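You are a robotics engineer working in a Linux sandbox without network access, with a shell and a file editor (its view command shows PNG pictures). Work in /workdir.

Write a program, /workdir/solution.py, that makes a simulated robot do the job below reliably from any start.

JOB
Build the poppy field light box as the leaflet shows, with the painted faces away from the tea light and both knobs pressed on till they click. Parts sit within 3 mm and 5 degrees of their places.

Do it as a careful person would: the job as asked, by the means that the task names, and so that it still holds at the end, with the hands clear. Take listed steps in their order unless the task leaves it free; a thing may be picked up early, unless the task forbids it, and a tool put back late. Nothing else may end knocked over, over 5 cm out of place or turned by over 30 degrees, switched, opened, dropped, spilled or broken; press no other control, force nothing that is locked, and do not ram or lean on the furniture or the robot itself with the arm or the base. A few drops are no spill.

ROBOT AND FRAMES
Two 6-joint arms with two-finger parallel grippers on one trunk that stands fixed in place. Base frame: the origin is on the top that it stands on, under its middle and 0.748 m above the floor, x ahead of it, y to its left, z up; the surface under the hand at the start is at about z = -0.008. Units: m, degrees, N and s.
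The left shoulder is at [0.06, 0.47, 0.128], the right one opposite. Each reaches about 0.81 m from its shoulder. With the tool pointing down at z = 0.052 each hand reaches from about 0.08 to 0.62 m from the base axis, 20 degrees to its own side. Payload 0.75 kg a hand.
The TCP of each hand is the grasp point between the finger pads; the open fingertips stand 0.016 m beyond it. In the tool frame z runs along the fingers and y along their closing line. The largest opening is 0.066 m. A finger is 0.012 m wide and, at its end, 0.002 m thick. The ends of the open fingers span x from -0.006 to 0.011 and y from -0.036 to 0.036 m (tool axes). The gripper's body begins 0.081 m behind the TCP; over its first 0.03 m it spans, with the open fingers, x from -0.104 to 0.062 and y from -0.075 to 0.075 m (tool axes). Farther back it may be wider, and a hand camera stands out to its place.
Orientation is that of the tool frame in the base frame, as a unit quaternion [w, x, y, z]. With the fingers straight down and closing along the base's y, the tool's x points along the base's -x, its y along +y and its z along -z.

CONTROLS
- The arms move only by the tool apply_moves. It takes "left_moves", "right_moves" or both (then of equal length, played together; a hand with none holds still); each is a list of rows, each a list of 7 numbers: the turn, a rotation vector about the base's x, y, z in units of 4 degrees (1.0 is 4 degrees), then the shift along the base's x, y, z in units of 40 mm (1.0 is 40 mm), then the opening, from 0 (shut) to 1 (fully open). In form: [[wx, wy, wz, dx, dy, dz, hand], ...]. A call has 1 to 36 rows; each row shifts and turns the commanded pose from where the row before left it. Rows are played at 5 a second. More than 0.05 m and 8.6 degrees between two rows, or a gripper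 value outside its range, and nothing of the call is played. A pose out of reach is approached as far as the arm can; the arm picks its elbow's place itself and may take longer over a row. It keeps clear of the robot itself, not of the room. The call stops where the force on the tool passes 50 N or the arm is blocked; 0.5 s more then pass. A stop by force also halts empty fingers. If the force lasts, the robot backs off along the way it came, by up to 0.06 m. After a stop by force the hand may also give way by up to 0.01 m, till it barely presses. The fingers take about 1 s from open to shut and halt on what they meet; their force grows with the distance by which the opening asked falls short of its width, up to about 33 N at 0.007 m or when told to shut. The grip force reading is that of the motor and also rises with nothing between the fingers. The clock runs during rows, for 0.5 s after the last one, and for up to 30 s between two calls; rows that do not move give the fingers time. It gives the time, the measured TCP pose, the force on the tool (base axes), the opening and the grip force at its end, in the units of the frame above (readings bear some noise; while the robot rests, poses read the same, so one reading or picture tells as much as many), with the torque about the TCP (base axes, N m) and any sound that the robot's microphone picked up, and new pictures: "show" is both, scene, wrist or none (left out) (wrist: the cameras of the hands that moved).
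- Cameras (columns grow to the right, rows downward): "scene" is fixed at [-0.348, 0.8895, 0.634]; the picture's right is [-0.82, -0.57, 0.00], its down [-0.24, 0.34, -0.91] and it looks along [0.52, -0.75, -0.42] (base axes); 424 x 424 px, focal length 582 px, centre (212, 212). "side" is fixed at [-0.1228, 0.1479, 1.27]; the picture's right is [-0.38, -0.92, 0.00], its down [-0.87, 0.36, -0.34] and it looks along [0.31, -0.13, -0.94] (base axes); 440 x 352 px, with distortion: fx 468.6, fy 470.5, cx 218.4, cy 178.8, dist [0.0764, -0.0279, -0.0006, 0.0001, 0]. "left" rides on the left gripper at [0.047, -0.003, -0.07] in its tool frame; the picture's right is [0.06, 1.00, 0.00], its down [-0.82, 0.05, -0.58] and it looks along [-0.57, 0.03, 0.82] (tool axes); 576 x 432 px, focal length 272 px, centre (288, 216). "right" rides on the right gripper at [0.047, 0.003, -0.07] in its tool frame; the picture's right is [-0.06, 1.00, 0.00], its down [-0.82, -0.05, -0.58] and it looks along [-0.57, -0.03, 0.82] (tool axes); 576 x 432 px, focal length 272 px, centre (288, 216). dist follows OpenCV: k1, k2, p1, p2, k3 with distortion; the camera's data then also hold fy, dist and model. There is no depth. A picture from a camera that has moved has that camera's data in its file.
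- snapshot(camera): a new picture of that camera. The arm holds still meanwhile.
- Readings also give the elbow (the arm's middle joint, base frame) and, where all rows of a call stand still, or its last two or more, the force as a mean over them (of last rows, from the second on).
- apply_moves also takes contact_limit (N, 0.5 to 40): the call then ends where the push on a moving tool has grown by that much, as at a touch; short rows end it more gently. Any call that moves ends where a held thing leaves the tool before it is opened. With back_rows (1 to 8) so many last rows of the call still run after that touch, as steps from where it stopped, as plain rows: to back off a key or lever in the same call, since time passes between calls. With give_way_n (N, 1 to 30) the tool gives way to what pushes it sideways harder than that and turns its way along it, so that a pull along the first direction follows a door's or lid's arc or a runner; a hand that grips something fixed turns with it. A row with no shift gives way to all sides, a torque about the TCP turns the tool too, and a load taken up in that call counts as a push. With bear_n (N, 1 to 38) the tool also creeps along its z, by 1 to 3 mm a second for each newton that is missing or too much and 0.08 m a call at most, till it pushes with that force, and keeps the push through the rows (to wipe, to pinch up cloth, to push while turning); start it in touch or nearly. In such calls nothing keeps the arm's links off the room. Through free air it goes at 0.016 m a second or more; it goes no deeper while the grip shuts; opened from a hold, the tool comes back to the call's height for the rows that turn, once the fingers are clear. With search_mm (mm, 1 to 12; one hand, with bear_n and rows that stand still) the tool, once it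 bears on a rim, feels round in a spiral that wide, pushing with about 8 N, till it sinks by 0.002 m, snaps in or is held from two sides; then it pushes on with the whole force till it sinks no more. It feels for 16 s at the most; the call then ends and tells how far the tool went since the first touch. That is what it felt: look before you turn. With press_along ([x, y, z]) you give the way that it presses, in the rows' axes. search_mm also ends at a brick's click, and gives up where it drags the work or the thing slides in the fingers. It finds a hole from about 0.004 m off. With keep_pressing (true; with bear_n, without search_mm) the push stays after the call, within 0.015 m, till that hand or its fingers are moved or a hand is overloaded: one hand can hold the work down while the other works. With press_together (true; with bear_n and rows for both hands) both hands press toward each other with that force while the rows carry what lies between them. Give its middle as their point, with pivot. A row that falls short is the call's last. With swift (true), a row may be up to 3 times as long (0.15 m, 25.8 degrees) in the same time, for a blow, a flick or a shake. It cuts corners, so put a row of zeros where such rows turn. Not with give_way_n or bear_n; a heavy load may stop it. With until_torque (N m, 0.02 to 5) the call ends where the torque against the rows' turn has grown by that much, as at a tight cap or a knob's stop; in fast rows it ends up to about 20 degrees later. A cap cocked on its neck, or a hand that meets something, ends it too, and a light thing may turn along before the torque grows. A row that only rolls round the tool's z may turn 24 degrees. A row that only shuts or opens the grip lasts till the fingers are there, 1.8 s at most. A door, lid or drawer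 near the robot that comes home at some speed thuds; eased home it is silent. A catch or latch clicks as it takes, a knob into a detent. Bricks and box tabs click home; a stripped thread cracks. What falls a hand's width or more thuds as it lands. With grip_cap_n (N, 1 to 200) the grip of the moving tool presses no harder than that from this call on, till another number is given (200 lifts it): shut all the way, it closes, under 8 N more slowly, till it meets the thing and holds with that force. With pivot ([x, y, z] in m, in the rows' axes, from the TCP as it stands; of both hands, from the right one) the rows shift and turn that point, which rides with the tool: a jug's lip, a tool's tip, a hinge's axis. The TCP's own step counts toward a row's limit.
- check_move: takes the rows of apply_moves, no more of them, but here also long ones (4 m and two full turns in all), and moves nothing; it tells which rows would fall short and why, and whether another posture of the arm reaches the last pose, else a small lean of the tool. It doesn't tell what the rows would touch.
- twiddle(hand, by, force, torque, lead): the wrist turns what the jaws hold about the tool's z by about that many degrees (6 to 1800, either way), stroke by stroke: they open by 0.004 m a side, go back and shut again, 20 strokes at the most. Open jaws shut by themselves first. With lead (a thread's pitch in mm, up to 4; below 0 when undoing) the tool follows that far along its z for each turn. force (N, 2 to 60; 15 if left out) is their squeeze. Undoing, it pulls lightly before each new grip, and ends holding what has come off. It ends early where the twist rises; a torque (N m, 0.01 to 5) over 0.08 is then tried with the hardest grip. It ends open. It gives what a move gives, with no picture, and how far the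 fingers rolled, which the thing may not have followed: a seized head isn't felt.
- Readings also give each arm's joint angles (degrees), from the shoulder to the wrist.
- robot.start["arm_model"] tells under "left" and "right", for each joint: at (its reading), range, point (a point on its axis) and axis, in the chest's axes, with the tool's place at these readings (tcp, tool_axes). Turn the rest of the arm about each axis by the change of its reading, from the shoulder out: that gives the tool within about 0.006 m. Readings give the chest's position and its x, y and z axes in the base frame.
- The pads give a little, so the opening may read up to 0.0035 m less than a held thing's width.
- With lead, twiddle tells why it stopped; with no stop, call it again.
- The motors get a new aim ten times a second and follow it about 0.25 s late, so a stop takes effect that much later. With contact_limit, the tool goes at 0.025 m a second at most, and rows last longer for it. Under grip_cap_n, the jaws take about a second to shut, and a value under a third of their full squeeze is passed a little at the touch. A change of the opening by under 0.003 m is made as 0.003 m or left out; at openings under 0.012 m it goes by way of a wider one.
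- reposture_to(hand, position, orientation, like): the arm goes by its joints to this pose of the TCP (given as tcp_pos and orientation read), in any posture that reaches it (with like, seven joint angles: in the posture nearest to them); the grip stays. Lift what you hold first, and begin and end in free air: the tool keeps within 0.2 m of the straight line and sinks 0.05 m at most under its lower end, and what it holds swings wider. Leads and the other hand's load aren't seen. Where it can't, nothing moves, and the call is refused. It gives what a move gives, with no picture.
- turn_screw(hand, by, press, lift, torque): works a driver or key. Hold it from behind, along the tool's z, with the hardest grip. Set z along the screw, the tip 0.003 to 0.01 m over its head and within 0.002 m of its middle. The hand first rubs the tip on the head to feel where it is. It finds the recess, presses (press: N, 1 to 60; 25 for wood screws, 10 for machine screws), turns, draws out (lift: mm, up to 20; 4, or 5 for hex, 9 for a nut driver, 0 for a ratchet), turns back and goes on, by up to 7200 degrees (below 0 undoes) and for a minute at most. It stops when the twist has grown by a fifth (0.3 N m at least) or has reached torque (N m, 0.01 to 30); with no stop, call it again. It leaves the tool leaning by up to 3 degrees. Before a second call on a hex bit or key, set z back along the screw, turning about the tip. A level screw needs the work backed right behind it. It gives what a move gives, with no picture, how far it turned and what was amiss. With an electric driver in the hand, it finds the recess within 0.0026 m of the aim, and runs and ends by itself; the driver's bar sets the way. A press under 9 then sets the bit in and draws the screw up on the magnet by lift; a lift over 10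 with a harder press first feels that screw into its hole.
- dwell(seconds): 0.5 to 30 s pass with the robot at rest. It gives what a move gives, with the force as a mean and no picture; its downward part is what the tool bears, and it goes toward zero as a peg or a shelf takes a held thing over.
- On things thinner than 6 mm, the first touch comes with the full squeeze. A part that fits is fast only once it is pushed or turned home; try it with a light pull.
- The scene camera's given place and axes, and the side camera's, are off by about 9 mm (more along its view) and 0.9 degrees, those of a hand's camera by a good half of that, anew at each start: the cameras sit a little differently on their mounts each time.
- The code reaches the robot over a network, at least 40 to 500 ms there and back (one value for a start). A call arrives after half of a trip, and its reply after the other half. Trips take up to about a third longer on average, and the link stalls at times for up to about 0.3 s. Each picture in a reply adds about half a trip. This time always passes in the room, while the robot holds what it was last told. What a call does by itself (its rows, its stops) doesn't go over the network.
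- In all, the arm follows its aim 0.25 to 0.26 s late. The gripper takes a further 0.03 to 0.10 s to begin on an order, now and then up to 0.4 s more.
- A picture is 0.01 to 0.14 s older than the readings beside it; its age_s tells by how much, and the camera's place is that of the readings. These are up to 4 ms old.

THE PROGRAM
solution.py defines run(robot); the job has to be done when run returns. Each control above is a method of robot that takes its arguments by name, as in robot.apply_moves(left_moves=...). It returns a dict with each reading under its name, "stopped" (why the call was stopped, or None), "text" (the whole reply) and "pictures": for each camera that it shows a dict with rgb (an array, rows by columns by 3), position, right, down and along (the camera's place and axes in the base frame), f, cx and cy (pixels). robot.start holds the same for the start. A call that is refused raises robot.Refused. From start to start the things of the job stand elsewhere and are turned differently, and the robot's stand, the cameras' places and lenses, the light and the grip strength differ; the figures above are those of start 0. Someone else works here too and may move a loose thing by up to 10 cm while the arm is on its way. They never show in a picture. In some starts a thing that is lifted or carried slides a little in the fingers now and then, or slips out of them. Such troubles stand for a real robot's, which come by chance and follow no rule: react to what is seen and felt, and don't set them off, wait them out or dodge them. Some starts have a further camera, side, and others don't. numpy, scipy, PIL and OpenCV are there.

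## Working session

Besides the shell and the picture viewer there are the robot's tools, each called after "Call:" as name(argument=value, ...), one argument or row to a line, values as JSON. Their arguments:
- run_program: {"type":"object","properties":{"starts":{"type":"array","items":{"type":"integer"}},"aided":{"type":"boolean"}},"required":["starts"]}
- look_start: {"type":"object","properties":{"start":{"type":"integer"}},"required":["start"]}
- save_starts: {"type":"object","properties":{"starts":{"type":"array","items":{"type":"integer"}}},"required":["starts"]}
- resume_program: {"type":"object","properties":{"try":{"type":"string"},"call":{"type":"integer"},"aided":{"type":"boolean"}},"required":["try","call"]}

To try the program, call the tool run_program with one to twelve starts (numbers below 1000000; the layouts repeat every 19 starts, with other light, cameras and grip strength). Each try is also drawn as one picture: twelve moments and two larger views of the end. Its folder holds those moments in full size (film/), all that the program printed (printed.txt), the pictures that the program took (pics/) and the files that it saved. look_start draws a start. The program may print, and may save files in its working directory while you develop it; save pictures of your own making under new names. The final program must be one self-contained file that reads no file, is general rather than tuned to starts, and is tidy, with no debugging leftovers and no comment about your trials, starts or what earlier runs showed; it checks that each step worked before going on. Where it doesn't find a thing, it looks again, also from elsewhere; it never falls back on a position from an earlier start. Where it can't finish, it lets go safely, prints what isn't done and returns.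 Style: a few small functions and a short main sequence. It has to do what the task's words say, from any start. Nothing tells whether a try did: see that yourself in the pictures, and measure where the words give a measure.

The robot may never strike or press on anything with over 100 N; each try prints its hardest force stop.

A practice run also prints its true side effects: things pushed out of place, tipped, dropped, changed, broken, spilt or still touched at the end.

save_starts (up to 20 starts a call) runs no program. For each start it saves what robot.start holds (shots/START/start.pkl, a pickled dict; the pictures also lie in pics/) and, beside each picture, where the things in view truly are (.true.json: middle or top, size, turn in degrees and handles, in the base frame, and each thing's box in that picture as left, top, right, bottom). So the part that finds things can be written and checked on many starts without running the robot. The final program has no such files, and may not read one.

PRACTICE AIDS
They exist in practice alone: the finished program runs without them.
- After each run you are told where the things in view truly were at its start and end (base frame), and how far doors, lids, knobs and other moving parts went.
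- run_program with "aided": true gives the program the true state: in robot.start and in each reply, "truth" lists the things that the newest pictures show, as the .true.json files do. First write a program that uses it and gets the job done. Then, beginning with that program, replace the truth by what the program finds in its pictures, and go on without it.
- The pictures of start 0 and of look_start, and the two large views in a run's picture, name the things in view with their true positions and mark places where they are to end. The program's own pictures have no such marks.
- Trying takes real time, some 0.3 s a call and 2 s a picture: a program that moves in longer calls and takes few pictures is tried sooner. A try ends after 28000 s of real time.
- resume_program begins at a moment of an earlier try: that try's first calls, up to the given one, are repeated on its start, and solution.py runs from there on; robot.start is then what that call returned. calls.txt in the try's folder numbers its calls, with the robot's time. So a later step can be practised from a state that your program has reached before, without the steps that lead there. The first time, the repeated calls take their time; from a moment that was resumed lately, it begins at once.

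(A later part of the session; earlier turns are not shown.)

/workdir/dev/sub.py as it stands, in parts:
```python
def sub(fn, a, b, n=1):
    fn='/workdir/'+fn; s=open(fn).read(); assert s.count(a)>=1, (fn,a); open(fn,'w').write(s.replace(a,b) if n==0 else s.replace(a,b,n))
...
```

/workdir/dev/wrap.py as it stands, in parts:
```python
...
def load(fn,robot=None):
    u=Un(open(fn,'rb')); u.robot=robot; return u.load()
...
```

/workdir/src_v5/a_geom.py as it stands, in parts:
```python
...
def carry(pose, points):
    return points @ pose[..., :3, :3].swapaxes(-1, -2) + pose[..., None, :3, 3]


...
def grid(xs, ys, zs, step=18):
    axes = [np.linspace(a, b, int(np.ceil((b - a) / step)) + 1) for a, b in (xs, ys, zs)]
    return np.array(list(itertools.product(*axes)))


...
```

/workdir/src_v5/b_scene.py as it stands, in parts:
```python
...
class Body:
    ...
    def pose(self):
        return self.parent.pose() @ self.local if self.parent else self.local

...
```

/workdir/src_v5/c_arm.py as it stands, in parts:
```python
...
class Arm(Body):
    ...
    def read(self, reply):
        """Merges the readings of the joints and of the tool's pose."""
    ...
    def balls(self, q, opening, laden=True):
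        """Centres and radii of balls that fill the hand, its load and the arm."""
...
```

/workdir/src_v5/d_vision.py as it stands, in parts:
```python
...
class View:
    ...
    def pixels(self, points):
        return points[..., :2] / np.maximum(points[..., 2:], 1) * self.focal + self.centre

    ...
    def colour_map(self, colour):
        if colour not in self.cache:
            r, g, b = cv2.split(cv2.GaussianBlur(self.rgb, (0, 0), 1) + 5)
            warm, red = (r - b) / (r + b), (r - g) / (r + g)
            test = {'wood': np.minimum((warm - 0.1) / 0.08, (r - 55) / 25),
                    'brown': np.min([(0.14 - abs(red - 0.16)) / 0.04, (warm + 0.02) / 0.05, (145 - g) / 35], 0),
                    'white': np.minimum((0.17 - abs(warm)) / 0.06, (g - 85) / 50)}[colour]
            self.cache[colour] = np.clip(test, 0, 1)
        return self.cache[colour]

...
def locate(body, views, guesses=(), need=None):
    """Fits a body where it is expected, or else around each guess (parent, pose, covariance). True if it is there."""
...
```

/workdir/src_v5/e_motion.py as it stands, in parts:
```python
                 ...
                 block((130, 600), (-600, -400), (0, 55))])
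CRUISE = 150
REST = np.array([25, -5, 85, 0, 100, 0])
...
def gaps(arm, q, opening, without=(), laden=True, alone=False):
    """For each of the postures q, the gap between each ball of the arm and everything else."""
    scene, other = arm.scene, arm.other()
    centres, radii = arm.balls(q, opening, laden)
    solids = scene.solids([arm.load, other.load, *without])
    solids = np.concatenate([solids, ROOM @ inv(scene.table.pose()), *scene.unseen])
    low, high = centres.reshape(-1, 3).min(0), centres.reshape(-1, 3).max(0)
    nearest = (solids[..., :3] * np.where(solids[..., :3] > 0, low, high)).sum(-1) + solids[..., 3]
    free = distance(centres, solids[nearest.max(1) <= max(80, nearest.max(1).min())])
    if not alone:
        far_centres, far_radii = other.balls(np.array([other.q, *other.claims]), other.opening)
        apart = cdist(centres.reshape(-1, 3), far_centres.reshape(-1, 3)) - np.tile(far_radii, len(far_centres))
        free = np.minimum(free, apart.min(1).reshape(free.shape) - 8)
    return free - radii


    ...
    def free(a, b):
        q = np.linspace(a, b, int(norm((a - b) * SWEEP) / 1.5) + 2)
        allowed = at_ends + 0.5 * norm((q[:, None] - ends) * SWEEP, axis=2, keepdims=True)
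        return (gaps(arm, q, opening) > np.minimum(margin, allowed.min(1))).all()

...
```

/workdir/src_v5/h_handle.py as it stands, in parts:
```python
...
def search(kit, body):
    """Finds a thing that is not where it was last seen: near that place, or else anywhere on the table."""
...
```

```bash
cd /workdir/dev; cat wrap.py; cat ev.py; cat sub.py; cat brief.sh; cat build.sh; cat sol_wrap.py; ls ../runs | tail -40; df -h /workdir | tail -1
```

```text
"""dev wrapper: logs calls and the state at each picture"""
import sys,time,pickle,traceback,importlib,os
sys.path.insert(0,'/workdir/dev')
import numpy as np, prog, dbg
from prog import *
T0=time.time(); C0=time.process_time()
class Log:
    def __init__(s,robot): s._r=robot; s.start=robot.start; s.Refused=robot.Refused; s.n=0; s.clock=0; s.pics=0
    def __getattr__(s,name):
        if name.startswith('_'): raise AttributeError(name)
        f=getattr(s._r,name)
        def g(**kw):
            o=f(**kw); s.n+=1; s.clock=o.get('clock',s.clock); s.pics+=name=='snapshot'
            extra=[l for l in o['text'].split('\n') if l and not l.startswith(('left_','right_','left joints','right joints','clock','chest','hardest','stops so','head pan'))] if name!='snapshot' else []
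            if extra: out('   !',s.n,extra)
            if name=='snapshot': watch_truth(o)
            if s.n>1300: raise RuntimeError('too long')
            CALLS.append((s.n,name,kw,{k:v for k,v in o.items() if k!='pictures'})); return o
        return g
CALLS=[]; R=None; F=None; EV=[0]
def out(*a,show=False):
    print(*a,file=F,flush=True)
    if show: print(*a)
class Pk(pickle.Pickler):
    def persistent_id(s,o):
        if isinstance(o,Log): return 'robot'
        if isinstance(o,Shape): return next(k for k,v in vars(prog).items() if v is o)
class Un(pickle.Unpickler):
    robot=None
    def persistent_load(s,k): return s.robot if k=='robot' else getattr(prog,k)
def dump(fn,o):
    with open(fn,'wb') as f: Pk(f).dump(o)
def load(fn,robot=None):
    u=Un(open(fn,'rb')); u.robot=robot; return u.load()
prog.View.__getstate__=lambda s:{**s.__dict__,'cache':{},'rgb':s.rgb.astype(np.uint8)}
prog.View.__setstate__=lambda s,d:s.__dict__.update(d,rgb=np.float32(d['rgb']))
def hook(name,after=None,before=None):
    f=getattr(prog,name)
    def g(*a,**k):
        x=before(*a,**k) if before else None
        r=f(*a,**k)
        if after: after(r,x,*a,**k)
        return r
    setattr(prog,name,g)
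def b_locate(body,views,guesses=(),*a,**k):
    EV[0]+=1; dump(f'ev{EV[0]:03d}.pkl',(body,views,guesses,a,k)); return time.process_time()
def a_locate(r,t,body,views,guesses=None,*a,**k):
    out(f'  ev{EV[0]:03d} c{R.n}','+'.join(v.arm.side[0] for v in views),'G%d'%len(guesses) if guesses else '','ok ' if r else 'BAD',dbg.say(body,body.parent),'on',body.parent and body.parent.name,'n',[len(v.edges_of(body)) for v in views],f'S{getattr(body,"surprise",0):.0f} {time.process_time()-t:.1f}s')
def setup(robot):
    global R,F
    R=Log(robot); F=open('dev.txt','w')
    hook('locate',a_locate,b_locate)
    hook('settle',lambda r,n,*a,**k: out(f'  settle {r:.2f} in {R.n-n}'),lambda *a,**k:R.n)
    hook('travel',lambda r,x,arm,goal,*a,**k: out(f'  travel c{R.n}',arm.side,arm.q.round(0),'err',(arm.q-goal).round(1)))
    ini=Trouble.__init__
    Trouble.__init__=lambda s,m:(out('  TROUBLE',R.n,m),ini(s,m))[0]
    return R
def finish():
    pickle.dump(CALLS,open('calls.pkl','wb')); out(f'calls {R.n} pics {R.pics} sim {R.clock:.0f} real {time.time()-T0:.0f} cpu {time.process_time()-C0:.0f}',show=True)
SEEN={}
def watch_truth(o):
    ts=o.get('truth') or []
    for t in ts:
        c=np.array(t['centre'])*1000; old=SEEN.setdefault(t['name'],[]); two=any(k in t['name'] for k in('knob','side wall'))
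        if any(norm(c-p)<1.6 for p in old): continue
        held=KIT and KIT[0].part and KIT[0].worker.load and KEY.get(KIT[0].part.name,'#') in t['name']
        if held: continue
        if len(old)>two: out(f'  MOVED c{R.n}',t['name'][:14],(c-min(old,key=lambda p:norm(c-p))).round(0),'at',c.round(0),'yaw',t.get('yaw'),'tilt',t.get('tilt'))
        if two: old.append(c)
        else: old[:]=[c]
KIT=[]
KEY={'base':'grooved','tea light':'tea light','roof':'roof','side wall':'side wall','knob':'knob','blue panel':'blue sky','purple panel':'purple hill','yellow panel':'wheat','red panel':'poppy p','green panel':'grass'}
def verdict(kit):
    ts=R.snapshot(camera='scene').get('truth') or []
    try: ts=ts+(R.snapshot(camera='side').get('truth') or [])
    except Exception: pass
    b=[t for t in ts if 'grooved' in t['name']]
    if not b: return
    B=shift(*np.array(b[0]['centre'])*1000-(0,0,63))@turn(Z,b[0]['yaw']); s=''
    for part,seat in steps(kit):
        want=carry(seat,part.shape.middle[None])[0]+(0,0,9*(part is kit.roof))
        c=[(carry(inv(B),np.array([t['centre']])*1000)[0]-want,t) for t in ts if KEY.get(part.name,'#') in t['name']]
        if not c: s+=part.name[:2]+'? '; continue
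        d,t=min(c,key=lambda c:norm(c[0])); s+=f"{part.name[:2]}{norm(d):.1f}"+(f"/{t['tilt']:.0f}" if t['tilt']>0.9 else '')+' '; out('  VERDICT',part.name,d.round(1),t['yaw']-b[0]['yaw'],t['tilt'])
    out('RESULT',s,'clicks',len(kit.clicked),show=True)
def main(robot):
    import json
    cfg=json.load(open('/workdir/dev/cfg.json'))
    R=setup(robot)
    def lo(r,x,arm,part,place,tol=None):
        d=inv(place)@part.pose(); out(f' lower c{R.n} z{(inv(arm.scene.base.pose())@place)[2,3]:.1f} err',d[:3,3].round(1),np.degrees(twist_of(d)[:3]).round(1))
    hook('lower',lambda r,n,*a:(lo(r,n,*a),out(f' NUDGE {R.n-n} {r}') if R.n-n>1 else 0),lambda *a:R.n); hook('align',lo)
    hook('touch',lambda r,x,kit,part,pose: out(' TOUCH',part.name))
    hook('offset',lambda r,x,part,place: out(f' OFFSET c{R.n} {part.name} aside {r[0]:.1f} above {r[1]:.1f}'))
    hook('press',lambda r,x,kit,arm,part: out(f' PRESS {R.n-x-1} {part in kit.clicked}'),lambda *a:R.n)
    hook('enter',lambda r,x,*a: r or out(' RETRY'))
    def pl(r,x,kit,part,seat):
        arm,par,p=r; out(f'PLAN c{R.n}',part.name,arm.side,'tilt %.0f/%.0f'%tuple(np.degrees(np.arccos(-.99999*(q@kit.grasp)[2,2])) for q in (part.pose(),par.pose()@p)),par.name,p[:3,3].round())
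    hook('plan',pl)
    def me(r,x,kit,arm,part,*a,**k):
        out(f' measure c{R.n} in base',part.pose_in(kit.base)[:3,3].round(1),'in tool',part.local[:3,3].round(1))
        ts=CALLS[-1][3].get('truth') or []; g=lambda b:[min(c,key=lambda c:norm(c-b.middle()))-b.middle() for c in [[np.array(t['centre'])*1000 for t in ts if KEY[b.name] in t['name']]] if c]
        if g(part) and g(kit.base): out(' BIAS',part.name.split()[-1],int(bool(k)),*((g(part)[0]-g(kit.base)[0])@kit.base.pose()[:3,:3]).round(1))
    hook('measure',me)
    sq=Arm.squeeze
    def squeeze(s,grip,**k):
        sq(s,grip,**k); out(f' squeeze c{R.n} {grip:.0f} -> {s.opening:.1f} F',CALLS[-1][3][s.side+'_finger_force'])
    Arm.squeeze=squeeze
    kit=None
    try:
        if cfg.get('state'):
            kit,done,start=load(cfg['state'],R); R.start=start; R.n=int(cfg['state'].split('state')[-1][:-4]); KIT.append(kit)
        else:
            kit=Kit(R); done=0; KIT.append(kit)
            prog.survey(kit)
            for b in kit.things(): out(dbg.say(b))
            for a in kit.arms: out(a.local,a.drift)
            kit.todo=list(steps(kit))
        for i in range(done,cfg.get('upto',99)):
            dump(f'state{R.n}.pkl',(kit,i,R.start))
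            if i>=len(kit.todo): break
            out(f'STEP {i} c{R.n}',kit.todo[i][0].name)
            if i==8: prog.straighten(kit); out('LEANS',[round((inv(p.places['seat'][1])@p.local@(0,0,100,1))[1]) for p in kit.panels])
            prog.install(kit,*kit.todo[i])
        out('END')
    except Exception: out(traceback.format_exc()); print(traceback.format_exc()[-200:])
    try:
        if 'upto' not in cfg: prog.withdraw(kit)
        verdict(kit)
    except Exception: out(traceback.format_exc()); print(traceback.format_exc()[-200:])
    finish()
"""ev.py run:ev ... : refit and show"""
from wrap import *
from dbg import *
import glob
ims=[]; half=90; refit=True; sc=2; gamma=.7; allb=False
for a in sys.argv[1:]:
    if a[0]=='-':
        if a=='-n': refit=False
        elif a=='-a': allb=True
        elif a[1]=='s': sc=float(a[2:])
        else: half=int(a[1:])
        continue
    r,es=a.split(':')
    for e in es.split(','):
        body,views,guesses,aa,k=load(glob.glob(f'/workdir/runs/*{r}/ev{int(e):03d}.pkl')[0])
        if refit:
            locate(body,views,guesses,0.05)
        print(r,e,say(body,body.parent))
        for v in views: ims.append(overlay(v,None if allb else [body],sc,(body,half) if half else None,gamma))
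montage(ims,'m.png',min(len(ims),max(1,int(1500//ims[0].shape[1]))))
def sub(fn, a, b, n=1):
    fn='/workdir/'+fn; s=open(fn).read(); assert s.count(a)>=1, (fn,a); open(fn,'w').write(s.replace(a,b) if n==0 else s.replace(a,b,n))
def swap(fn, start, end, new):
    fn='/workdir/'+fn; s=open(fn).read(); a=s.index(start); b=s.index(end,a+1) if end else len(s); open(fn,'w').write(s[:a]+new+s[b:])
python /workdir/dev/brief.py "$@"
#!/bin/bash
cd /workdir/src && cat [a-z]_*.py > /workdir/dev/prog.py
import os, sys
os.environ['OMP_NUM_THREADS']=os.environ['OPENBLAS_NUM_THREADS']='1'
sys.path.insert(0,'/workdir/dev')
import wrap
def run(robot): wrap.main(robot)
017_start0
018_start0
018_start1
018_start2
018_start3
018_start4
018_start5
019_start10
019_start11
019_start12
019_start13
019_start14
019_start15
019_start3
019_start6
019_start8
019_start9
020_start16
020_start17
020_start18
021_start16
021_start19
021_start20
021_start21
021_start22
021_start23
021_start24
021_start25
021_start26
021_start27
022_start21
022_start25
022_start26
022_start28
022_start29
022_start30
022_start31
022_start32
022_start33
022_start37
/dev/vda        252G   14G   68G  18% /
```

```bash
cd /workdir/dev; cat > kn.py <<'EOF'
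from wrap import *
import glob,re
for d in sorted(glob.glob('/workdir/runs/02[12]_*')+glob.glob('/workdir/runs/019_*')):
    try: L=open(d+'/dev.txt').read().split('\n')
    except: continue
    ev=[l for l in L if re.match(r'\s+ev\d+',l) and ' knob' in l and ' G' in l]
    ok=[l for l in ev if ' ok ' in l]
    s=f'{d[-11:]} G{len(ev)} ok{len(ok)} '
    for l in ok[:1]:
        e=int(re.search(r'ev(\d+)',l).group(1))
        try: body,views,guesses,aa,k=load(f'{d}/ev{e+1:03d}.pkl')
        except Exception as x: s+=str(x); continue
        v=views[0]
        def col(P):
            x,y=np.round(v.pixels(carry(inv(v.camera.pose()),P))).astype(int).T
            m=(x>0)&(x<575)&(y>0)&(y<431)
            return np.median(v.rgb[y[m],x[m]],0)
        kit=body.scene
        c=col(carry(body.pose(),body.shape.core))
        tr=col(carry(kit.tray.pose(),grid((-110,110),(-125,125),(6,6),10)))
        tb=col(carry(kit.tray.pose(),grid((-135,135),(135,145),(0,0),10)))
        f=lambda c:'%s w%.2f r%.2f'%(c.round().astype(int),(c[0]-c[2])/(c[0]+c[2]+10),(c[0]-c[1])/(c[0]+c[1]+10))
        s+=f'knob {f(c)} | tray {f(tr)} | table {f(tb)} | med {f(np.median(v.rgb.reshape(-1,3),0))}'
    print(s)
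EOF
OMP_NUM_THREADS=1 python kn.py
```

```text
019_start10 G2 ok2 knob [98 70 51] w0.30 r0.16 | tray [71 70 67] w0.03 r0.01 | table [129 114  88] w0.18 r0.06 | med [103  92  77] w0.14 r0.05
019_start11 G2 ok2 knob [105  74  55] w0.29 r0.17 | tray [84 76 72] w0.07 r0.04 | table [140 128 101] w0.15 r0.04 | med [132 120  90] w0.18 r0.05
019_start12 G2 ok2 knob [93 62 52] w0.26 r0.19 | tray [71 67 66] w0.03 r0.03 | table [108  94  82] w0.13 r0.07 | med [117 101  87] w0.14 r0.07
019_start13 G9 ok3 knob [88 61 48] w0.28 r0.17 | tray [78 71 68] w0.06 r0.04 | table [114 106  90] w0.11 r0.03 | med [107 100  87] w0.10 r0.03
019_start14 G4 ok2 knob [86 60 44] w0.29 r0.16 | tray [74 75 71] w0.02 r-0.00 | table [118 104  82] w0.17 r0.06 | med [122 115  96] w0.11 r0.03
019_start15 G2 ok2 knob [82 70 52] w0.20 r0.07 | tray [60 73 69] w-0.06 r-0.09 | table [108 107  89] w0.09 r0.00 | med [122 134 100] w0.09 r-0.05
/019_start3 G2 ok2 knob [74 54 44] w0.24 r0.15 | tray [69 62 56] w0.10 r0.05 | table [88 82 70] w0.11 r0.04 | med [97 93 73] w0.13 r0.02
/019_start6 G2 ok2 knob [101  72  58] w0.25 r0.16 | tray [93 73 69] w0.14 r0.11 | table [156 131 100] w0.21 r0.08 | med [94 79 69] w0.14 r0.08
/019_start8 G2 ok2 knob [116  80  62] w0.29 r0.17 | tray [80 74 74] w0.04 r0.04 | table [120 114  94] w0.12 r0.03 | med [135 130 118] w0.06 r0.02
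/019_start9 G2 ok2 knob [110  76  68] w0.22 r0.17 | tray [87 83 84] w0.02 r0.02 | table [136 116 104] w0.12 r0.07 | med [145 136 117] w0.10 r0.03
021_start16 G2 ok2 knob [109  82  63] w0.25 r0.14 | tray [136  96  79] w0.25 r0.17 | table [152 144 122] w0.11 r0.03 | med [170 155 119] w0.17 r0.04
021_start19 G2 ok2 knob [112  83  72] w0.21 r0.14 | tray [67 70 69] w-0.01 r-0.02 | table [107 104  86] w0.10 r0.01 | med [112 106  90] w0.10 r0.03
021_start20 G2 ok2 knob [79 57 44] w0.26 r0.15 | tray [50 58 58] w-0.07 r-0.07 | table [94 90 76] w0.10 r0.02 | med [64 65 60] w0.03 r-0.01
021_start21 G0 ok0 
021_start22 G3 ok3 knob [82 58 46] w0.26 r0.15 | tray [85 70 67] w0.11 r0.09 | table [113 104  86] w0.13 r0.04 | med [120 111  96] w0.11 r0.04
021_start23 G4 ok3 knob [94 66 58] w0.22 r0.16 | tray [92 80 82] w0.05 r0.07 | table [125 117 118] w0.03 r0.03 | med [118 100  93] w0.11 r0.08
021_start24 G2 ok2 knob [102  74  60] w0.25 r0.15 | tray [69 67 65] w0.03 r0.01 | table [110 102  83] w0.13 r0.03 | med [113 107  91] w0.10 r0.03
021_start25 G2 ok2 knob [84 62 51] w0.23 r0.15 | tray [84 77 76] w0.04 r0.04 | table [92 96 86] w0.03 r-0.02 | med [95 92 86] w0.05 r0.02
021_start26 G2 ok2 knob [91 65 57] w0.22 r0.16 | tray [86 66 68] w0.11 r0.13 | table [114 102  97] w0.07 r0.05 | med [118 113 107] w0.05 r0.02
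021_start27 G2 ok2 knob [100  74  58] w0.25 r0.15 | tray [72 78 76] w-0.02 r-0.03 | table [140 139 110] w0.12 r0.00 | med [126 117  98] w0.12 r0.04
022_start21 G2 ok2 knob [125  92  73] w0.25 r0.15 | tray [83 97 92] w-0.05 r-0.07 | table [166 167 135] w0.10 r-0.00 | med [167 173 134] w0.11 r-0.02
022_start25 G2 ok2 knob [120  86  71] w0.24 r0.16 | tray [77 85 83] w-0.04 r-0.05 | table [134 127 113] w0.08 r0.03 | med [111 105  90] w0.10 r0.03
022_start26 G2 ok2 knob [93 67 60] w0.20 r0.15 | tray [61 59 60] w0.01 r0.02 | table [110 102  93] w0.08 r0.03 | med [107 101  94] w0.06 r0.03
022_start28 G2 ok2 knob [91 70 59] w0.20 r0.13 | tray [92 73 73] w0.11 r0.11 | table [128 116 102] w0.11 r0.05 | med [130 130 114] w0.06 r0.00
022_start29 G4 ok2 knob [74 52 39] w0.28 r0.16 | tray [65 67 63] w0.01 r-0.01 | table [102  92  80] w0.12 r0.04 | med [91 85 71] w0.12 r0.03
022_start30 G2 ok2 knob [115  85  68] w0.24 r0.14 | tray [96 86 83] w0.07 r0.05 | table [129 122 106] w0.09 r0.03 | med [134 133 118] w0.06 r0.00
022_start31 G2 ok2 knob [102  80  70] w0.17 r0.11 | tray [84 81 80] w0.02 r0.02 | table [118 119 103] w0.07 r-0.00 | med [123 123 111] w0.05 r0.00
022_start32 G4 ok2 knob [88 64 50] w0.26 r0.15 | tray [87 87 88] w-0.01 r0.00 | table [132 126 110] w0.09 r0.03 | med [119 114 100] w0.08 r0.02
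022_start33 G7 ok2 knob [79 52 44] w0.26 r0.19 | tray [80 68 67] w0.08 r0.08 | table [120 104  87] w0.15 r0.06 | med [132 113  92] w0.17 r0.07
022_start37 G2 ok2 knob [98 72 57] w0.25 r0.15 | tray [72 70 68] w0.02 r0.01 | table [76 72 66] w0.06 r0.03 | med [111 106  94] w0.08 r0.02
```

```bash
cd /workdir/dev; cat > kn2.py <<'EOF'
from wrap import *
import glob,re
for d in sorted(glob.glob('/workdir/runs/02[12]_*')+glob.glob('/workdir/runs/019_*')):
    try: L=open(d+'/dev.txt').read().split('\n')
    except: continue
    ev=[l for l in L if re.match(r'\s+ev\d+',l) and ' knob' in l and ' G' not in l and ' ok ' in l and ('on parts' in l or 'on table' in l)]
    K=[];T=[]
    for l in ev:
        e=int(re.search(r'ev(\d+)',l).group(1))
        try: body,views,guesses,aa,k=load(f'{d}/ev{e:03d}.pkl')
        except Exception as x: continue
        v=views[0]
        r, g, b = cv2.split(cv2.GaussianBlur(v.rgb, (0, 0), 1) + 5)
        red=(r-g)/(r+g); warm=(r-b)/(r+b)
        lit=(g>50)&(abs(warm-0.05)<0.17)&(abs(red)<0.12)
        cast=np.median(red[lit])
        def col(P):
            x,y=np.round(v.pixels(carry(inv(v.camera.pose()),P))).astype(int).T
            m=(x>0)&(x<575)&(y>0)&(y<431)
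            return np.median(red[y[m],x[m]]) if m.any() else np.nan
        kit=body.scene
        K.append(col(carry(body.pose(),body.shape.core))-cast)
        T.append(col(carry(kit.tray.pose(),grid((-135,135),(135,145),(0,0),10)))-cast)
    print(d[-11:],'knob',np.round(np.array(K)*100),'table',np.round(np.array(T)*100))
EOF
OMP_NUM_THREADS=1 python kn2.py 2>&1 | sed 's/\. / /g'
```

```text
019_start10 knob [13 14 18 17 16.] table [3 3 6 2 5.]
019_start11 knob [15 10 14 14.] table [7 7 1 3.]
019_start12 knob [15 15 19 20.] table [3 3 8 5.]
019_start13 knob [17 17 17 14 16 15 12.] table [10  5  1  2  2  1 10.]
019_start14 knob [17 17 19 17.] table [10 10  7 nan]
019_start15 knob [12 14 13 13.] table [ 2  2 nan  2.]
/019_start3 knob [14 15 19 17.] table [1 1 5 2.]
/019_start6 knob [10 11 15 15.] table [ 4  4 nan  4.]
/019_start8 knob [15 13 15 18.] table [1 1 2 6.]
/019_start9 knob [14 16 14 14.] table [3 3 1 3.]
021_start16 knob [12 13 15 14.] table [2 2 2 2.]
021_start19 knob [16 12 17 16.] table [9 9 2 4.]
021_start20 knob [18 18 19 19.] table [11 11  2  3.]
021_start21 knob [] table []
021_start22 knob [14 13 14 15 18.] table [9 9 3 3 5.]
021_start23 knob [11 12 12 15 14 14.] table [-1  2  2  2  7  4.]
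021_start24 knob [15 15 16 19.] table [3 3 1 6.]
021_start25 knob [17 18.] table [1 1.]
021_start26 knob [15 13.] table [6 6.]
021_start27 knob [15 14 16 19.] table [10 10  1  6.]
022_start21 knob [17 15 18 16.] table [3 3 3 2.]
022_start25 knob [17 15 20 20.] table [7 7 3 5.]
022_start26 knob [14 14 16 17.] table [5 5 3 5.]
022_start28 knob [15 17 16 12.] table [ 4  4  1 -0.]
022_start29 knob [15 15 14 16 22 18 12.] table [4 3 3 3 6 2 0.]
022_start30 knob [15 10 17 14.] table [2 2 2 4.]
022_start31 knob [13 14 16 17.] table [4 4 4 3.]
022_start32 knob [15 14 12 11.] table [5 5 2 2.]
022_start33 knob [14 11 15 15 17 15 15.] table [6 2 3 2 5 2 5.]
022_start37 knob [15 13 16 18.] table [ 3  3  2 nan]
```

```bash
cd /workdir/dev; python - <<'EOF'
from sub import *
sub('src/d_vision.py',"""            test = {'wood': np.minimum((warm - 0.1) / 0.08, (r - 55) / 25),
                    'brown': np.min([(0.14 - abs(red - 0.16)) / 0.04, (warm + 0.02) / 0.05, (145 - g) / 35], 0),""",
"""            red -= np.median(np.r_[0, red[(g > 50) & (abs(warm - 0.05) < 0.17) & (abs(red) < 0.12)]])
            test = {'wood': np.minimum((warm - 0.1) / 0.08, (r - 55) / 25),
                    'brown': np.min([(0.13 - abs(red - 0.18)) / 0.05, (warm - 0.02) / 0.05, (145 - g) / 35], 0),""")
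EOF
bash build.sh
cat > kn3.py <<'EOF'
from wrap import *
import glob,re
for d in sorted(glob.glob('/workdir/runs/02[12]_*')+glob.glob('/workdir/runs/019_*')):
    try: L=open(d+'/dev.txt').read().split('\n')
    except: continue
    ev=[l for l in L if re.match(r'\s+ev\d+',l) and ' knob' in l and (' G' in l or 'on parts' in l or 'on table' in l)]
    s=''
    for l in ev:
        e=int(re.search(r'ev(\d+)',l).group(1))
        try: body,views,guesses,aa,k=load(f'{d}/ev{e:03d}.pkl')
        except Exception as x: continue
        r=locate(body,views,guesses,*aa,**k)
        old=' ok ' in l
        s+=f" {e}{'G' if guesses else ''}:{body.match:.2f}"+('' if r==old else '(CHG)' )+('' if r else 'x')
    print(d[-11:],s,flush=True)
EOF
OMP_NUM_THREADS=1 python kn3.py 2>&1
```

```text
019_start10  40G:0.75 41:0.69 42G:0.72 43:0.75 210:0.92 227:0.87 240:0.93
019_start11  39G:0.83 40:0.82 41G:0.80 42:0.80 205:0.81 222:0.71
019_start12  43G:0.82 44:0.82 45G:0.77 46:0.74 213:0.88 228:0.83
019_start13  39G:0.57x 40G:0.57x 47G:0.79 48:0.84 49G:0.36x 55:0.78 56G:0.62x 63:0.87 64G:0.39x 195:0.95 209G:0.73 210:0.75 212:0.49x 213G:0.70(CHG) 215G:0.74 216:0.69 218:0.59(CHG)x
019_start14  117G:0.54x 118G:0.56x 125G:0.70 126:0.71 127G:0.79 128:0.76 312:0.81 333:0.84
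019_start15  40G:0.88 41:0.76 42G:0.80 43:0.73 182:0.79 194:0.83
/019_start3  61G:0.74 62:0.72 63G:0.70 64:0.70 217:0.81 229:0.96
/019_start6  38G:0.96 39:0.81 40G:0.98 41:0.98 183:0.91 193:0.98
/019_start8  46G:0.93 47:0.92 48G:0.84 49:0.84 195:0.96 206:0.89
/019_start9  53G:0.80 54:0.80 55G:0.72 56:0.70 202:0.92 216:0.79
021_start16  47G:0.77 48:0.77 49G:0.74 50:0.71 203:0.94 217:0.88
021_start19  40G:0.96 41:0.93 42G:0.95 43:0.94 189:0.85 199:0.71
021_start20  42G:0.95 43:0.95 44G:0.84 45:0.80 196:0.84 210:0.84
021_start21 
021_start22  59G:0.88 60:0.87 61G:0.76 62:0.76 214:0.47x 215G:0.96 216:0.96 218:0.81 230:0.84
021_start23  38G:0.82 39:0.78 40G:0.82(CHG) 47:0.85 48G:0.81 49:0.79 189:0.83 204:0.41x 205G:0.85 206:0.85 208:0.62
021_start24  44G:0.89 45:0.88 46G:0.76 47:0.76 200:0.85 213:0.90
021_start25  66G:0.85 67:0.83 68G:0.69 69:0.70
021_start26  35G:0.81 36:0.81 37G:0.78 38:0.70
021_start27  80G:0.95 81:0.95 82G:0.92 83:0.92 265:0.94 285:0.79
022_start21  39G:0.90 40:0.90 41G:0.89 42:0.84 201:0.94 217:0.91
022_start25  37G:0.97 38:0.97 39G:0.82 40:0.82 238:0.95 256:0.88
022_start26  37G:0.86 38:0.86 39G:0.82 40:0.81 226:0.90 240:0.78
022_start28  38G:0.73 39:0.69 40G:0.73 41:0.74 238:0.92 256:0.78
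022_start29  38G:0.93 39:0.93 40G:0.45x 48:0.87 49G:0.00x 55:0.83 56G:0.69 57:0.70 236:0.86 254:0.94 269:0.63
022_start30  37G:0.89 38:0.89 39G:0.77 40:0.78 211:0.92 228:0.63
022_start31  38G:0.72 39:0.82 40G:0.82 41:0.82 225:0.93 241:0.86
022_start32  39G:0.36x 40G:0.34x 47G:0.88 48:0.85 49G:0.80 50:0.91 206:0.96 224:0.90
022_start33  48G:0.90 49:0.86 50G:0.66x 56:0.83 57G:0.75(CHG) 64:0.85 65G:0.73(CHG) 72:0.87 73G:0.77(CHG) 242:0.85 261G:0.67(CHG) 264G:0.78 265:0.78 267:0.85
022_start37  55G:0.86 56:0.86 57G:0.83 58:0.80 216:0.68 230:0.77
```

```bash
cd /workdir/dev; OMP_NUM_THREADS=1 python ev.py -50 -s3 022_start33:50,57,65,261,264 019_start13:209,212,213,215,218
```

```text
022_start33 50 knob [ 346.9 -303.1   14. ] yaw 178.7 tilt 83.2 match 0.84
022_start33 57 knob [ 347.5 -302.7   14. ] yaw 178.2 tilt 83.2 match 0.78
022_start33 65 knob [ 346.  -307.7   14. ] yaw 162.2 tilt 83.2 match 0.68
022_start33 261 knob [ 345.2 -306.5   14. ] yaw 177.6 tilt 83.2 match 0.64
022_start33 264 knob [ 345.3 -307.1   14. ] yaw 176.0 tilt 83.2 match 0.81
019_start13 209 knob [ 332.9 -343.5   14. ] yaw 116.8 tilt 83.2 match 0.76
019_start13 212 knob [105.5  77.8  14. ] yaw -156.4 tilt 83.2 match 0.51
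019_start13 213 knob [ 327.9 -338.3   14. ] yaw 101.9 tilt 83.2 match 0.65
019_start13 215 knob [ 332.3 -349.2    8. ] yaw 116.0 tilt 83.2 match 0.74
019_start13 218 knob [106.3  79.4  14. ] yaw -150.8 tilt 83.2 match 0.67
```

View /workdir/dev/m.png

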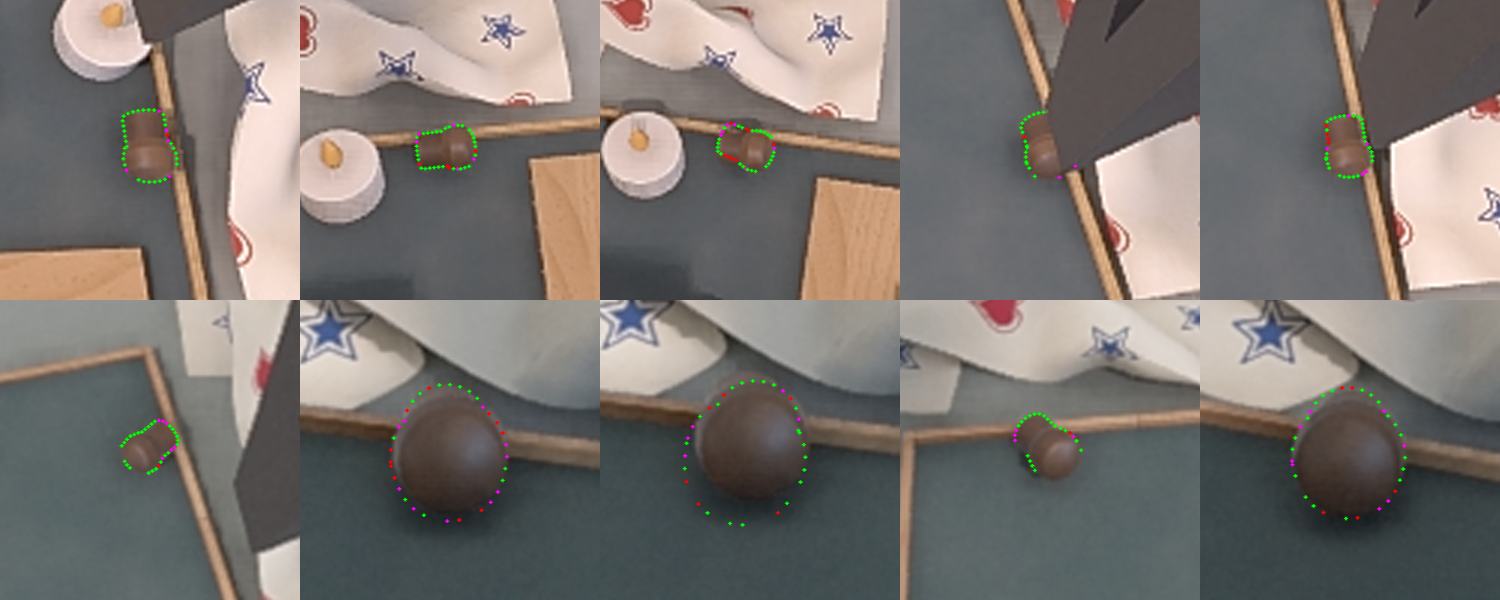

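```bash
cd /workdir; grep -n "knob\|TROUBLE\|PLAN\|MOVED" runs/019_start13/dev.txt | cut -c1-170 | head -60; ls shots; python - <<'EOF'
import json,glob
for n in (13,32):
  for f in glob.glob(f'/workdir/shots/{n}/pics/*scene*.true.json'):
    for t in json.load(open(f)):
        if 'knob' in str(t)[:60]: print(t)
EOF
```

```text
41:  TROUBLE 33 the right arm stopped: stopped in row 6 (right hand): the force on the tool passed its limit at 50 N (the readings are from after the stop); the commanded
59:  ev039 c40 r G52 BAD knob [0. 0. 0.] yaw 0.0 tilt 0.0 match 0.58 on None n [0] S3 1.5s
60:  ev040 c40 r G52 BAD knob [0. 0. 0.] yaw 0.0 tilt 0.0 match 0.57 on None n [0] S4 1.6s
68:  ev047 c42 r G52 ok  knob [ 267.5 -334.6   14. ] yaw 102.1 tilt 83.2 match 0.81 on table n [36] S5 1.9s
69:  ev048 c42 r  ok  knob [100.4  12.3  14. ] yaw -164.7 tilt 83.2 match 0.82 on parts board n [36] S0 0.0s
70:  ev049 c42 r G52 BAD knob [0. 0. 0.] yaw 0.0 tilt 0.0 match 0.30 on None n [0] S6 1.8s
77:  ev055 c44 r  ok  knob [100.4  12.3  14. ] yaw -165.1 tilt 83.2 match 0.78 on parts board n [31] S0 0.0s
78:  ev056 c44 r G52 BAD knob [0. 0. 0.] yaw 0.0 tilt 0.0 match 0.44 on None n [0] S5 1.6s
86:  ev063 c46 r  ok  knob [100.6  12.1  14. ] yaw -165.7 tilt 83.2 match 0.94 on parts board n [36] S0 0.0s
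87:  ev064 c46 r G52 BAD knob [0. 0. 0.] yaw 0.0 tilt 0.0 match 0.44 on None n [0] S13 1.5s
111:knob [ 267.1 -334.6    9. ] yaw 102.2 tilt 83.2 match 0.94
115:PLAN c52 tea light right tilt 0/0 base [ 0. 54.  9.]
147:  MOVED c80 electric tea l [-46. 235.   2.] at [278. -35.  21.] yaw 51.0 tilt 0
152:PLAN c81 blue panel left tilt 10/10 base [ 0. 15.  8.]
185:  MOVED c108 blue sky panel [  59. -221.    2.] at [274.   4.  53.] yaw -173.0 tilt 0
190:PLAN c109 purple panel left tilt 0/0 base [ 0. -5.  8.]
221:  MOVED c141 purple hill pa [  20. -200.    2.] at [271.  24.  53.] yaw -173.0 tilt 0
226:PLAN c142 yellow panel left tilt 0/0 base [  0. -25.   8.]
261:  MOVED c167 yellow wheat p [ -55. -178.    2.] at [268.  44.  53.] yaw -173.0 tilt 0
266:PLAN c168 red panel left tilt 10/10 base [  0. -45.   8.]
299:  MOVED c196 red poppy pane [  87. -162.    2.] at [266.  64.  53.] yaw -173.0 tilt 0
304:PLAN c197 green panel left tilt 0/0 base [  0. -65.   8.]
339:  MOVED c226 green grass pa [ -24. -139.    2.] at [263.  84.  53.] yaw -173.0 tilt 0
344:PLAN c227 side wall right tilt 30/30 base [-80. -25.  20.]
354:  MOVED c241 dark wooden kn [-3. -1.  0.] at [ 328. -326.   10.] yaw 21.0 tilt 81
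395:  MOVED c264 side wall [ 20. 202.  14.] at [348.  54.  59.] yaw 8.0 tilt 0
400:PLAN c265 side wall right tilt 10/10 base [ 80. -25.  20.]
449:  MOVED c301 side wall [-159.  -21.    0.] at [189.  33.  59.] yaw -173.0 tilt 0
463:PLAN c306 roof right tilt 10/10 base [  0. -25. 108.]
505:  MOVED c336 case roof [ 79. 270. 103.] at [269.  44. 116.] yaw 8.0 tilt 0
509:STEP 9 c337 knob
510:PLAN c337 knob right tilt 43/40 base [-80. -25. 116.]
514:  ev195 c340 r  ok  knob [100.   13.2  14. ] yaw -164.1 tilt 83.2 match 0.95 on parts board n [36] S1 0.1s
521:  ev197 c354 l  ok  knob [10.4 -0.1 23.9] yaw -180.0 tilt 141.2 match 0.87 on right tool n [25] S1 0.0s
522:  ev198 c354 l  ok  knob [10.3 -0.1 23.9] yaw -180.0 tilt 141.5 match 0.86 on right tool n [25] S0 0.0s
524: BIAS knob 0 0.5 -1.1 -1.0
528:  ev200 c357 l+r  ok  knob [10.3 -0.1 23.8] yaw -179.9 tilt 141.6 match 0.72 on right tool n [25, 35] S1 0.1s
529:  ev201 c357 l+r  ok  knob [10.2 -0.1 23.8] yaw -179.9 tilt 142.4 match 0.72 on right tool n [25, 34] S0 0.1s
530:  ev202 c357 l+r  ok  knob [10.2 -0.1 23.8] yaw -179.9 tilt 142.9 match 0.74 on right tool n [25, 34] S0 0.1s
532: BIAS knob 1 0.3 -0.5 -0.7
538:  ev204 c361 l  ok  knob [10.1 -0.1 23.9] yaw -179.9 tilt 141.8 match 0.99 on right tool n [22] S0 0.0s
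540: BIAS knob 0 0.6 -0.9 -0.5
541: OFFSET c361 knob aside 0.2 above 0.1
545:  MOVED c369 dark wooden kn [ 17. 379. 113.] at [348.  54. 123.] yaw 164.0 tilt 0
547:  ev206 c370 l+r  ok  knob [-80.1 -25.  116.4] yaw 180.0 tilt 0.1 match 0.91 on base n [37, 36] S0 0.1s
548: OFFSET c370 knob aside 0.1 above 0.9
549:STEP 10 c370 knob
554:  ev209 c373 r G52 ok  knob [ 330.7 -344.5   14. ] yaw 107.1 tilt 83.2 match 0.74 on table n [35] S5 1.8s
555:  ev210 c373 r  ok  knob [107.7  77.4  14. ] yaw -159.5 tilt 83.2 match 0.75 on parts board n [35] S0 0.0s
556:PLAN c373 knob right tilt 43/40 base [ 80. -25. 116.]
559:  ev212 c375 r  BAD knob [107.7  77.4  14. ] yaw -159.5 tilt 83.2 match 0.52 on parts board n [30] S2 0.0s
560:  ev213 c375 r G13 BAD knob [107.7  77.4  14. ] yaw -159.5 tilt 83.2 match 0.61 on parts board n [35] S2 0.8s
561:  TROUBLE 375 the knob has moved
564:  ev215 c378 r G52 ok  knob [ 332.3 -349.2    8. ] yaw 116.0 tilt 83.2 match 0.74 on table n [23] S5 1.7s
565:  ev216 c378 r  ok  knob [106.1  79.4  14. ] yaw -151.7 tilt 83.2 match 0.72 on parts board n [30] S1 0.0s
566:PLAN c378 knob right tilt 43/40 base [ 80. -25. 116.]
569:  ev218 c380 r  ok  knob [106.2  79.4  14. ] yaw -150.7 tilt 83.2 match 0.64 on parts board n [32] S0 0.0s
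575:  MOVED c391 case parts boa [4. 1. 0.] at [ 262. -227.    3.] yaw -91.0 tilt 0
577:  ev220 c391 l  ok  knob [-9.8  0.2 22.8] yaw 0.0 tilt 139.4 match 1.00 on right tool n [19] S1 0.0s
579: BIAS knob 0 0.7 1.7 -0.4
0
1
10
11
12
13
14
15
16
17
18
2
3
4
5
6
7
8
9
```

```bash
cd /workdir/dev; cat > ped.py <<'EOF'
from wrap import *
import glob,re
allmin=[]
for d in sorted(glob.glob('/workdir/runs/02[12]_*')+glob.glob('/workdir/runs/01[89]_*')):
    try: C=pickle.load(open(d+'/calls.pkl','rb')); body=load(d+'/ev001.pkl')[0]
    except Exception as x: continue
    kit=body.scene; m=999
    for n,name,kw,o in C:
        if 'left_joint angles' not in o: continue
        for arm in kit.arms:
            q=np.delete(o[arm.side+'_joint angles'],2)
            c,r=arm.balls(q,66,False)
            g=(norm(c[:-10,:2]-arm.root[:2,3],axis=1)-r[:-10])
            if "robot's body" in o['text'] and arm.side+'_moves' in kw: print(d[-11:],n,arm.side,q,'gap %.0f'%g.min(),'ball',g.argmin(),c[g.argmin()].round(), o['stopped'][:150])
            else: m=min(m,g.min())
    allmin.append(round(m))
print(sorted(allmin))
EOF
OMP_NUM_THREADS=1 python ped.py
```

```text
Traceback (most recent call last):
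  File "/workdir/dev/ped.py", line 14, in <module>
    if "robot's body" in o['text'] and arm.side+'_moves' in kw: print(d[-11:],n,arm.side,q,'gap %.0f'%g.min(),'ball',g.argmin(),c[g.argmin()].round(), o['stopped'][:150])
                                                                                                                                                       ~~~~~~~~~~~~^^^^^^
TypeError: 'NoneType' object is not subscriptable
```

```bash
cd /workdir/dev; sed -i "s/o\['stopped'\]\[:150\]/[l[:200] for l in o['text'].split(chr(10)) if 'body' in l]/" ped.py; OMP_NUM_THREADS=1 python ped.py
```

```text
021_start26 201 right [ 87.8   4.2 135.7 -13.  104.2   3.2] gap 79 ball 5 [  76. -392.  101.] ["right hand out of reach, approached as far as the arm can: row 16 (row 16: the arm would meet the robot's body; short by 0.004 m and 2.0 degrees)"]
021_start26 207 right [ 92.8  -4.  138.7  -7.1 114.2  -6.8] gap 46 ball 5 [  48. -424.  150.] ["right hand out of reach, approached as far as the arm can: row 5 (row 5: the arm would meet the robot's body; short by 0.021 m and 8.0 degrees)"]
021_start26 213 right [ 99.8  -3.8 138.4  -3.1 114.3 -10.5] gap 52 ball 5 [  30. -426.  153.] ["right hand out of reach, approached as far as the arm can: row 1 (row 1: the arm would meet the robot's body; short by 0.004 m and 1.0 degrees)"]
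021_start26 219 right [ 61.2   9.1 150.6 -39.1 115.8  29.1] gap 67 ball 35 [ 133. -442.  143.] ["right hand out of reach, approached as far as the arm can: row 10 (row 10: the arm would meet the robot's body; short by 0.021 m and 8.0 degrees)"]
021_start26 226 right [105.9  16.   96.7 -22.9 105.4  24.6] gap 287 ball 41 [  -1. -168.  213.] ["right hand out of reach, approached as far as the arm can: row 32 (row 32: the arm would meet the robot's body; short by 0.003 m and 1.0 degrees)"]
021_start26 232 right [105.9  15.9  96.7 -22.7 105.3  24.7] gap 287 ball 41 [  -1. -168.  213.] ["right hand out of reach, approached as far as the arm can: row 1 (row 1: the arm would meet the robot's body; short by 0.014 m and 8.0 degrees)"]
022_start21 133 right [ 96.8  -0.6 136.2 -13.5  93.7 121.4] gap 90 ball 4 [  77. -380.   95.] ["right hand out of reach, approached as far as the arm can: row 14 (row 14: the arm would meet the robot's body; short by 0.012 m and 6.0 degrees)"]
022_start21 134 right [ 60.2   1.5 132.8  -0.8 105.5  83.5] gap 78 ball 4 [ 101. -402.  139.] ["right hand out of reach, approached as far as the arm can: row 30 (row 30: the arm would meet the robot's body; short by 0.018 m and 3.0 degrees)"]
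022_start28 181 right [ 85.5  12.5 140.4  20.2 118.1 108.9] gap 74 ball 1 [   9. -415.  117.] ["right hand out of reach, approached as far as the arm can: row 11 (row 11: the arm would meet the robot's body; short by 0.006 m and 5.0 degrees)"]
[61, 72, 99, 114, 131, 141, 147, 162, 162, 164, 170, 171, 174, 175, 175, 175, 183, 184, 184, 185, 185, 187, 189, 192, 195, 196, 197, 197, 197, 199, 199, 205, 205, 208, 208]
```

```bash
cd /workdir/dev; python - <<'EOF'
from sub import *
sub('src/e_motion.py',"""    if not alone:
        far_centres""","""    free[..., :-10] = np.minimum(free[..., :-10], norm(centres[..., :-10, :2] - arm.root[:2, 3], axis=-1) - PEDESTAL)
    if not alone:
        far_centres""")
sub('src/e_motion.py',"CRUISE = 150","CRUISE, PEDESTAL = 150, 100")
EOF
bash build.sh; OMP_NUM_THREADS=1 python - <<'EOF'
from wrap import *
body=load('/workdir/runs/021_start26/ev001.pkl')[0]; kit=body.scene; kit.unseen=[]
q=np.array([105.9,16,96.7,-22.9,105.4,24.6]); g=gaps(kit.right,q,66,alone=True); print(g.min(), kit.right.balls(q,66)[0][g.argmin()])
EOF
cat sim.py | head -80; python - <<'EOF'
import json,glob
for n in range(19):
  for f in glob.glob(f'/workdir/shots/{n}/*/*scene*.true.json')+glob.glob(f'/workdir/shots/{n}/*scene*.true.json'):
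    d=json.load(open(f))
    if n==0: print(str(d)[:1500])
EOF
```

```text
-48.082917295002204 [  3.   -36.92 200.97]
"""kinematic dry run of the planner on the true layouts"""
from dbg import *
import os,json,sys,time,glob
def make(seed):
    n=seed%19; G=np.random.default_rng(seed)
    class R:
        start=pickle.load(open(f'/workdir/shots/{n}/start.pkl','rb'))
        def snapshot(s,camera): return s.start
    kit=Kit(R()); T={}
    for f in glob.glob(f'/workdir/shots/{n}/pics/*.true.json'):
        for t in json.load(open(f))['things']: T[t['name'],tuple(t['centre'])]=t
    T=list(T.values()); z0=[t for t in T if t['name']=='grooved base'][0]['foot_top_z'][0]*1000; kit.table.local=shift(z=z0)
    def get(name): return [t for t in T if name in t['name']]
    def P(t,z): return shift(t['centre'][0]*1000,t['centre'][1]*1000,z)@turn(Z,t['yaw'])
    def put(b,p,par=None): b.hang(par or kit.table,p,spread(.1,.3)); b.known=True
    put(kit.base,P(get('grooved')[0],0)); put(kit.tray,P(get('case parts')[0],0)); put(kit.rack,P(get('cut-out')[0],0)); kit.rack.shape=RACK
    put(kit.leaflet,P(get('leaflet')[0],0)@shift(y=-96.5)); put(kit.light,P(get('tea light')[0],6)); put(kit.roof,P(get('roof')[0],6))
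    for b,c in zip(kit.panels,PAINTS): put(b,inv(kit.rack.local)@P(get(c+' ')[-1] if c!='yellow' else get('wheat')[0],6),kit.rack); b.name=c
    for b,t in zip(kit.walls,get('side wall')): put(b,P(t,6)@turn(Z,90))
    for b,t in zip(kit.knobs,get('knob')): put(b,P(t,6) if t['tilt']<40 else P(t,6)@shift(-12,0,8)@turn(Y,83.2))
    for a in kit.arms: a.q=REST*1.; a.local=G.standard_normal(6)*(1,1,1,2,2,2)*(seed>18); kit.covariance[a.slot]*=.01; kit.covariance[a.camera.slot]*=.01
    return kit
def follow(s,path,grip=None,free=True):
    s.demand(path); s.q=path[-1]
    if grip is not None: s.grip=s.opening=grip
def squeeze(s,grip,**k): s.grip=grip; s.opening=grip if grip else HANDLING[CUR[0].shape].width
Arm.send=lambda s,aims,grip,**k:s.scene.listen({'text':'heard: click'})
Arm.anchor=lambda s,q:follow(s,[q])
Arm.follow=follow; Arm.squeeze=squeeze; CUR=[0]
def loc(body,views,*a,**k):
    N.append(sum(len(v.edges_of(body)) for v in views)); body.match=1; return True
prog.locate=loc; N=[]
P0=prog.plan
def plan_(kit,part,seat):
    t=time.time(); r=P0(kit,part,seat); arm,par,pl=r; g=kit.grasp; a=(part.pose()@g)[2,2]; b=(par.pose()@pl@g)[2,2]
    print(f"{part.name[:2]}:{arm.side[0]}{np.degrees(np.arccos(-a*.99999)):.0f}/{np.degrees(np.arccos(-b*.99999)):.0f}"+('' if par is kit.base else '>'+str(pl[:2,3].round().astype(int))),end=' ',flush=True); return r
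prog.plan=plan_
ini=Trouble.__init__; Trouble.__init__=lambda s,m:(print('['+m[:14]+']',end=''),ini(s,m))[0]
if __name__=='__main__':
  for n in map(int,sys.argv[1:]):
    kit=make(n); t=time.time(); print(n,end=': ')
    try:
        for i,(part,seat) in enumerate(list(steps(kit))):
            CUR[0]=part
            if i<int(os.environ.get('FROM',0)): part.hang(kit.base,seat,spread(.1,.1)); part.remember(kit.base,seat)
            else:
                if i==8: straighten(kit); [print(touch(kit,p,p.local@shift(0,12,12.5)).side[0],end='') or get_clear(kit,kit.worker) for p in kit.panels[::4]]
                install(kit,part,seat)
                if i>8: touch(kit,part,shift(z=15)@part.local)
    except Trouble as e: print('FAILED',end='')
    print(f'{time.time()-t:.0f}s')
{'time_s': 0.0, 'things': [{'name': 'grooved base', 'centre': [0.262, 0.016, 0.055], 'size': [0.184, 0.158, 0.126], 'yaw': -85.0, 'tilt': 0, 'foot_top_z': [-0.008, 0.118], 'box': [147, 215, 255, 311]}, {'name': 'green grass panel', 'centre': [0.294, 0.231, 0.048], 'size': [0.14, 0.004, 0.1], 'yaw': -85.0, 'tilt': 0, 'foot_top_z': [-0.002, 0.098], 'box': [93, 258, 145, 337]}, {'name': 'red poppy panel', 'centre': [0.186, 0.221, 0.048], 'size': [0.14, 0.004, 0.1], 'yaw': -85.0, 'tilt': 0, 'foot_top_z': [-0.002, 0.098], 'box': [146, 273, 193, 350]}, {'name': 'yellow wheat panel', 'centre': [0.33, 0.234, 0.048], 'size': [0.14, 0.004, 0.1], 'yaw': -85.0, 'tilt': 0, 'foot_top_z': [-0.002, 0.098], 'box': [77, 272, 103, 331]}, {'name': 'purple hill panel', 'centre': [0.258, 0.227, 0.048], 'size': [0.14, 0.004, 0.1], 'yaw': -85.0, 'tilt': 0, 'foot_top_z': [-0.002, 0.098], 'box': [134, 263, 160, 295]}, {'name': 'blue sky panel', 'centre': [0.222, 0.224, 0.048], 'size': [0.14, 0.004, 0.1], 'yaw': -85.0, 'tilt':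 0, 'foot_top_z': [-0.002, 0.098], 'box': [135, 268, 176, 339]}, {'name': 'side wall', 'centre': [0.358, -0.13, 0.042], 'size': [0.014, 0.104, 0.089], 'yaw': -88.0, 'tilt': 0, 'foot_top_z': [-0.002, 0.086], 'box': [185, 200, 226, 246]}, {'name': 'side wall', 'centre': [0.36, -0.182, 0.042], 'size': [0.014, 0.104, 0.089], 'yaw': -88.0, 'tilt': 0, 'foot_top_z': [-0.002, 0.086], 'box': [198, 193, 237, 238]}, {'name': 'case roof', 'centre': [0.225, -0.217, 0.01], 'size': [0.184, 0.108
```

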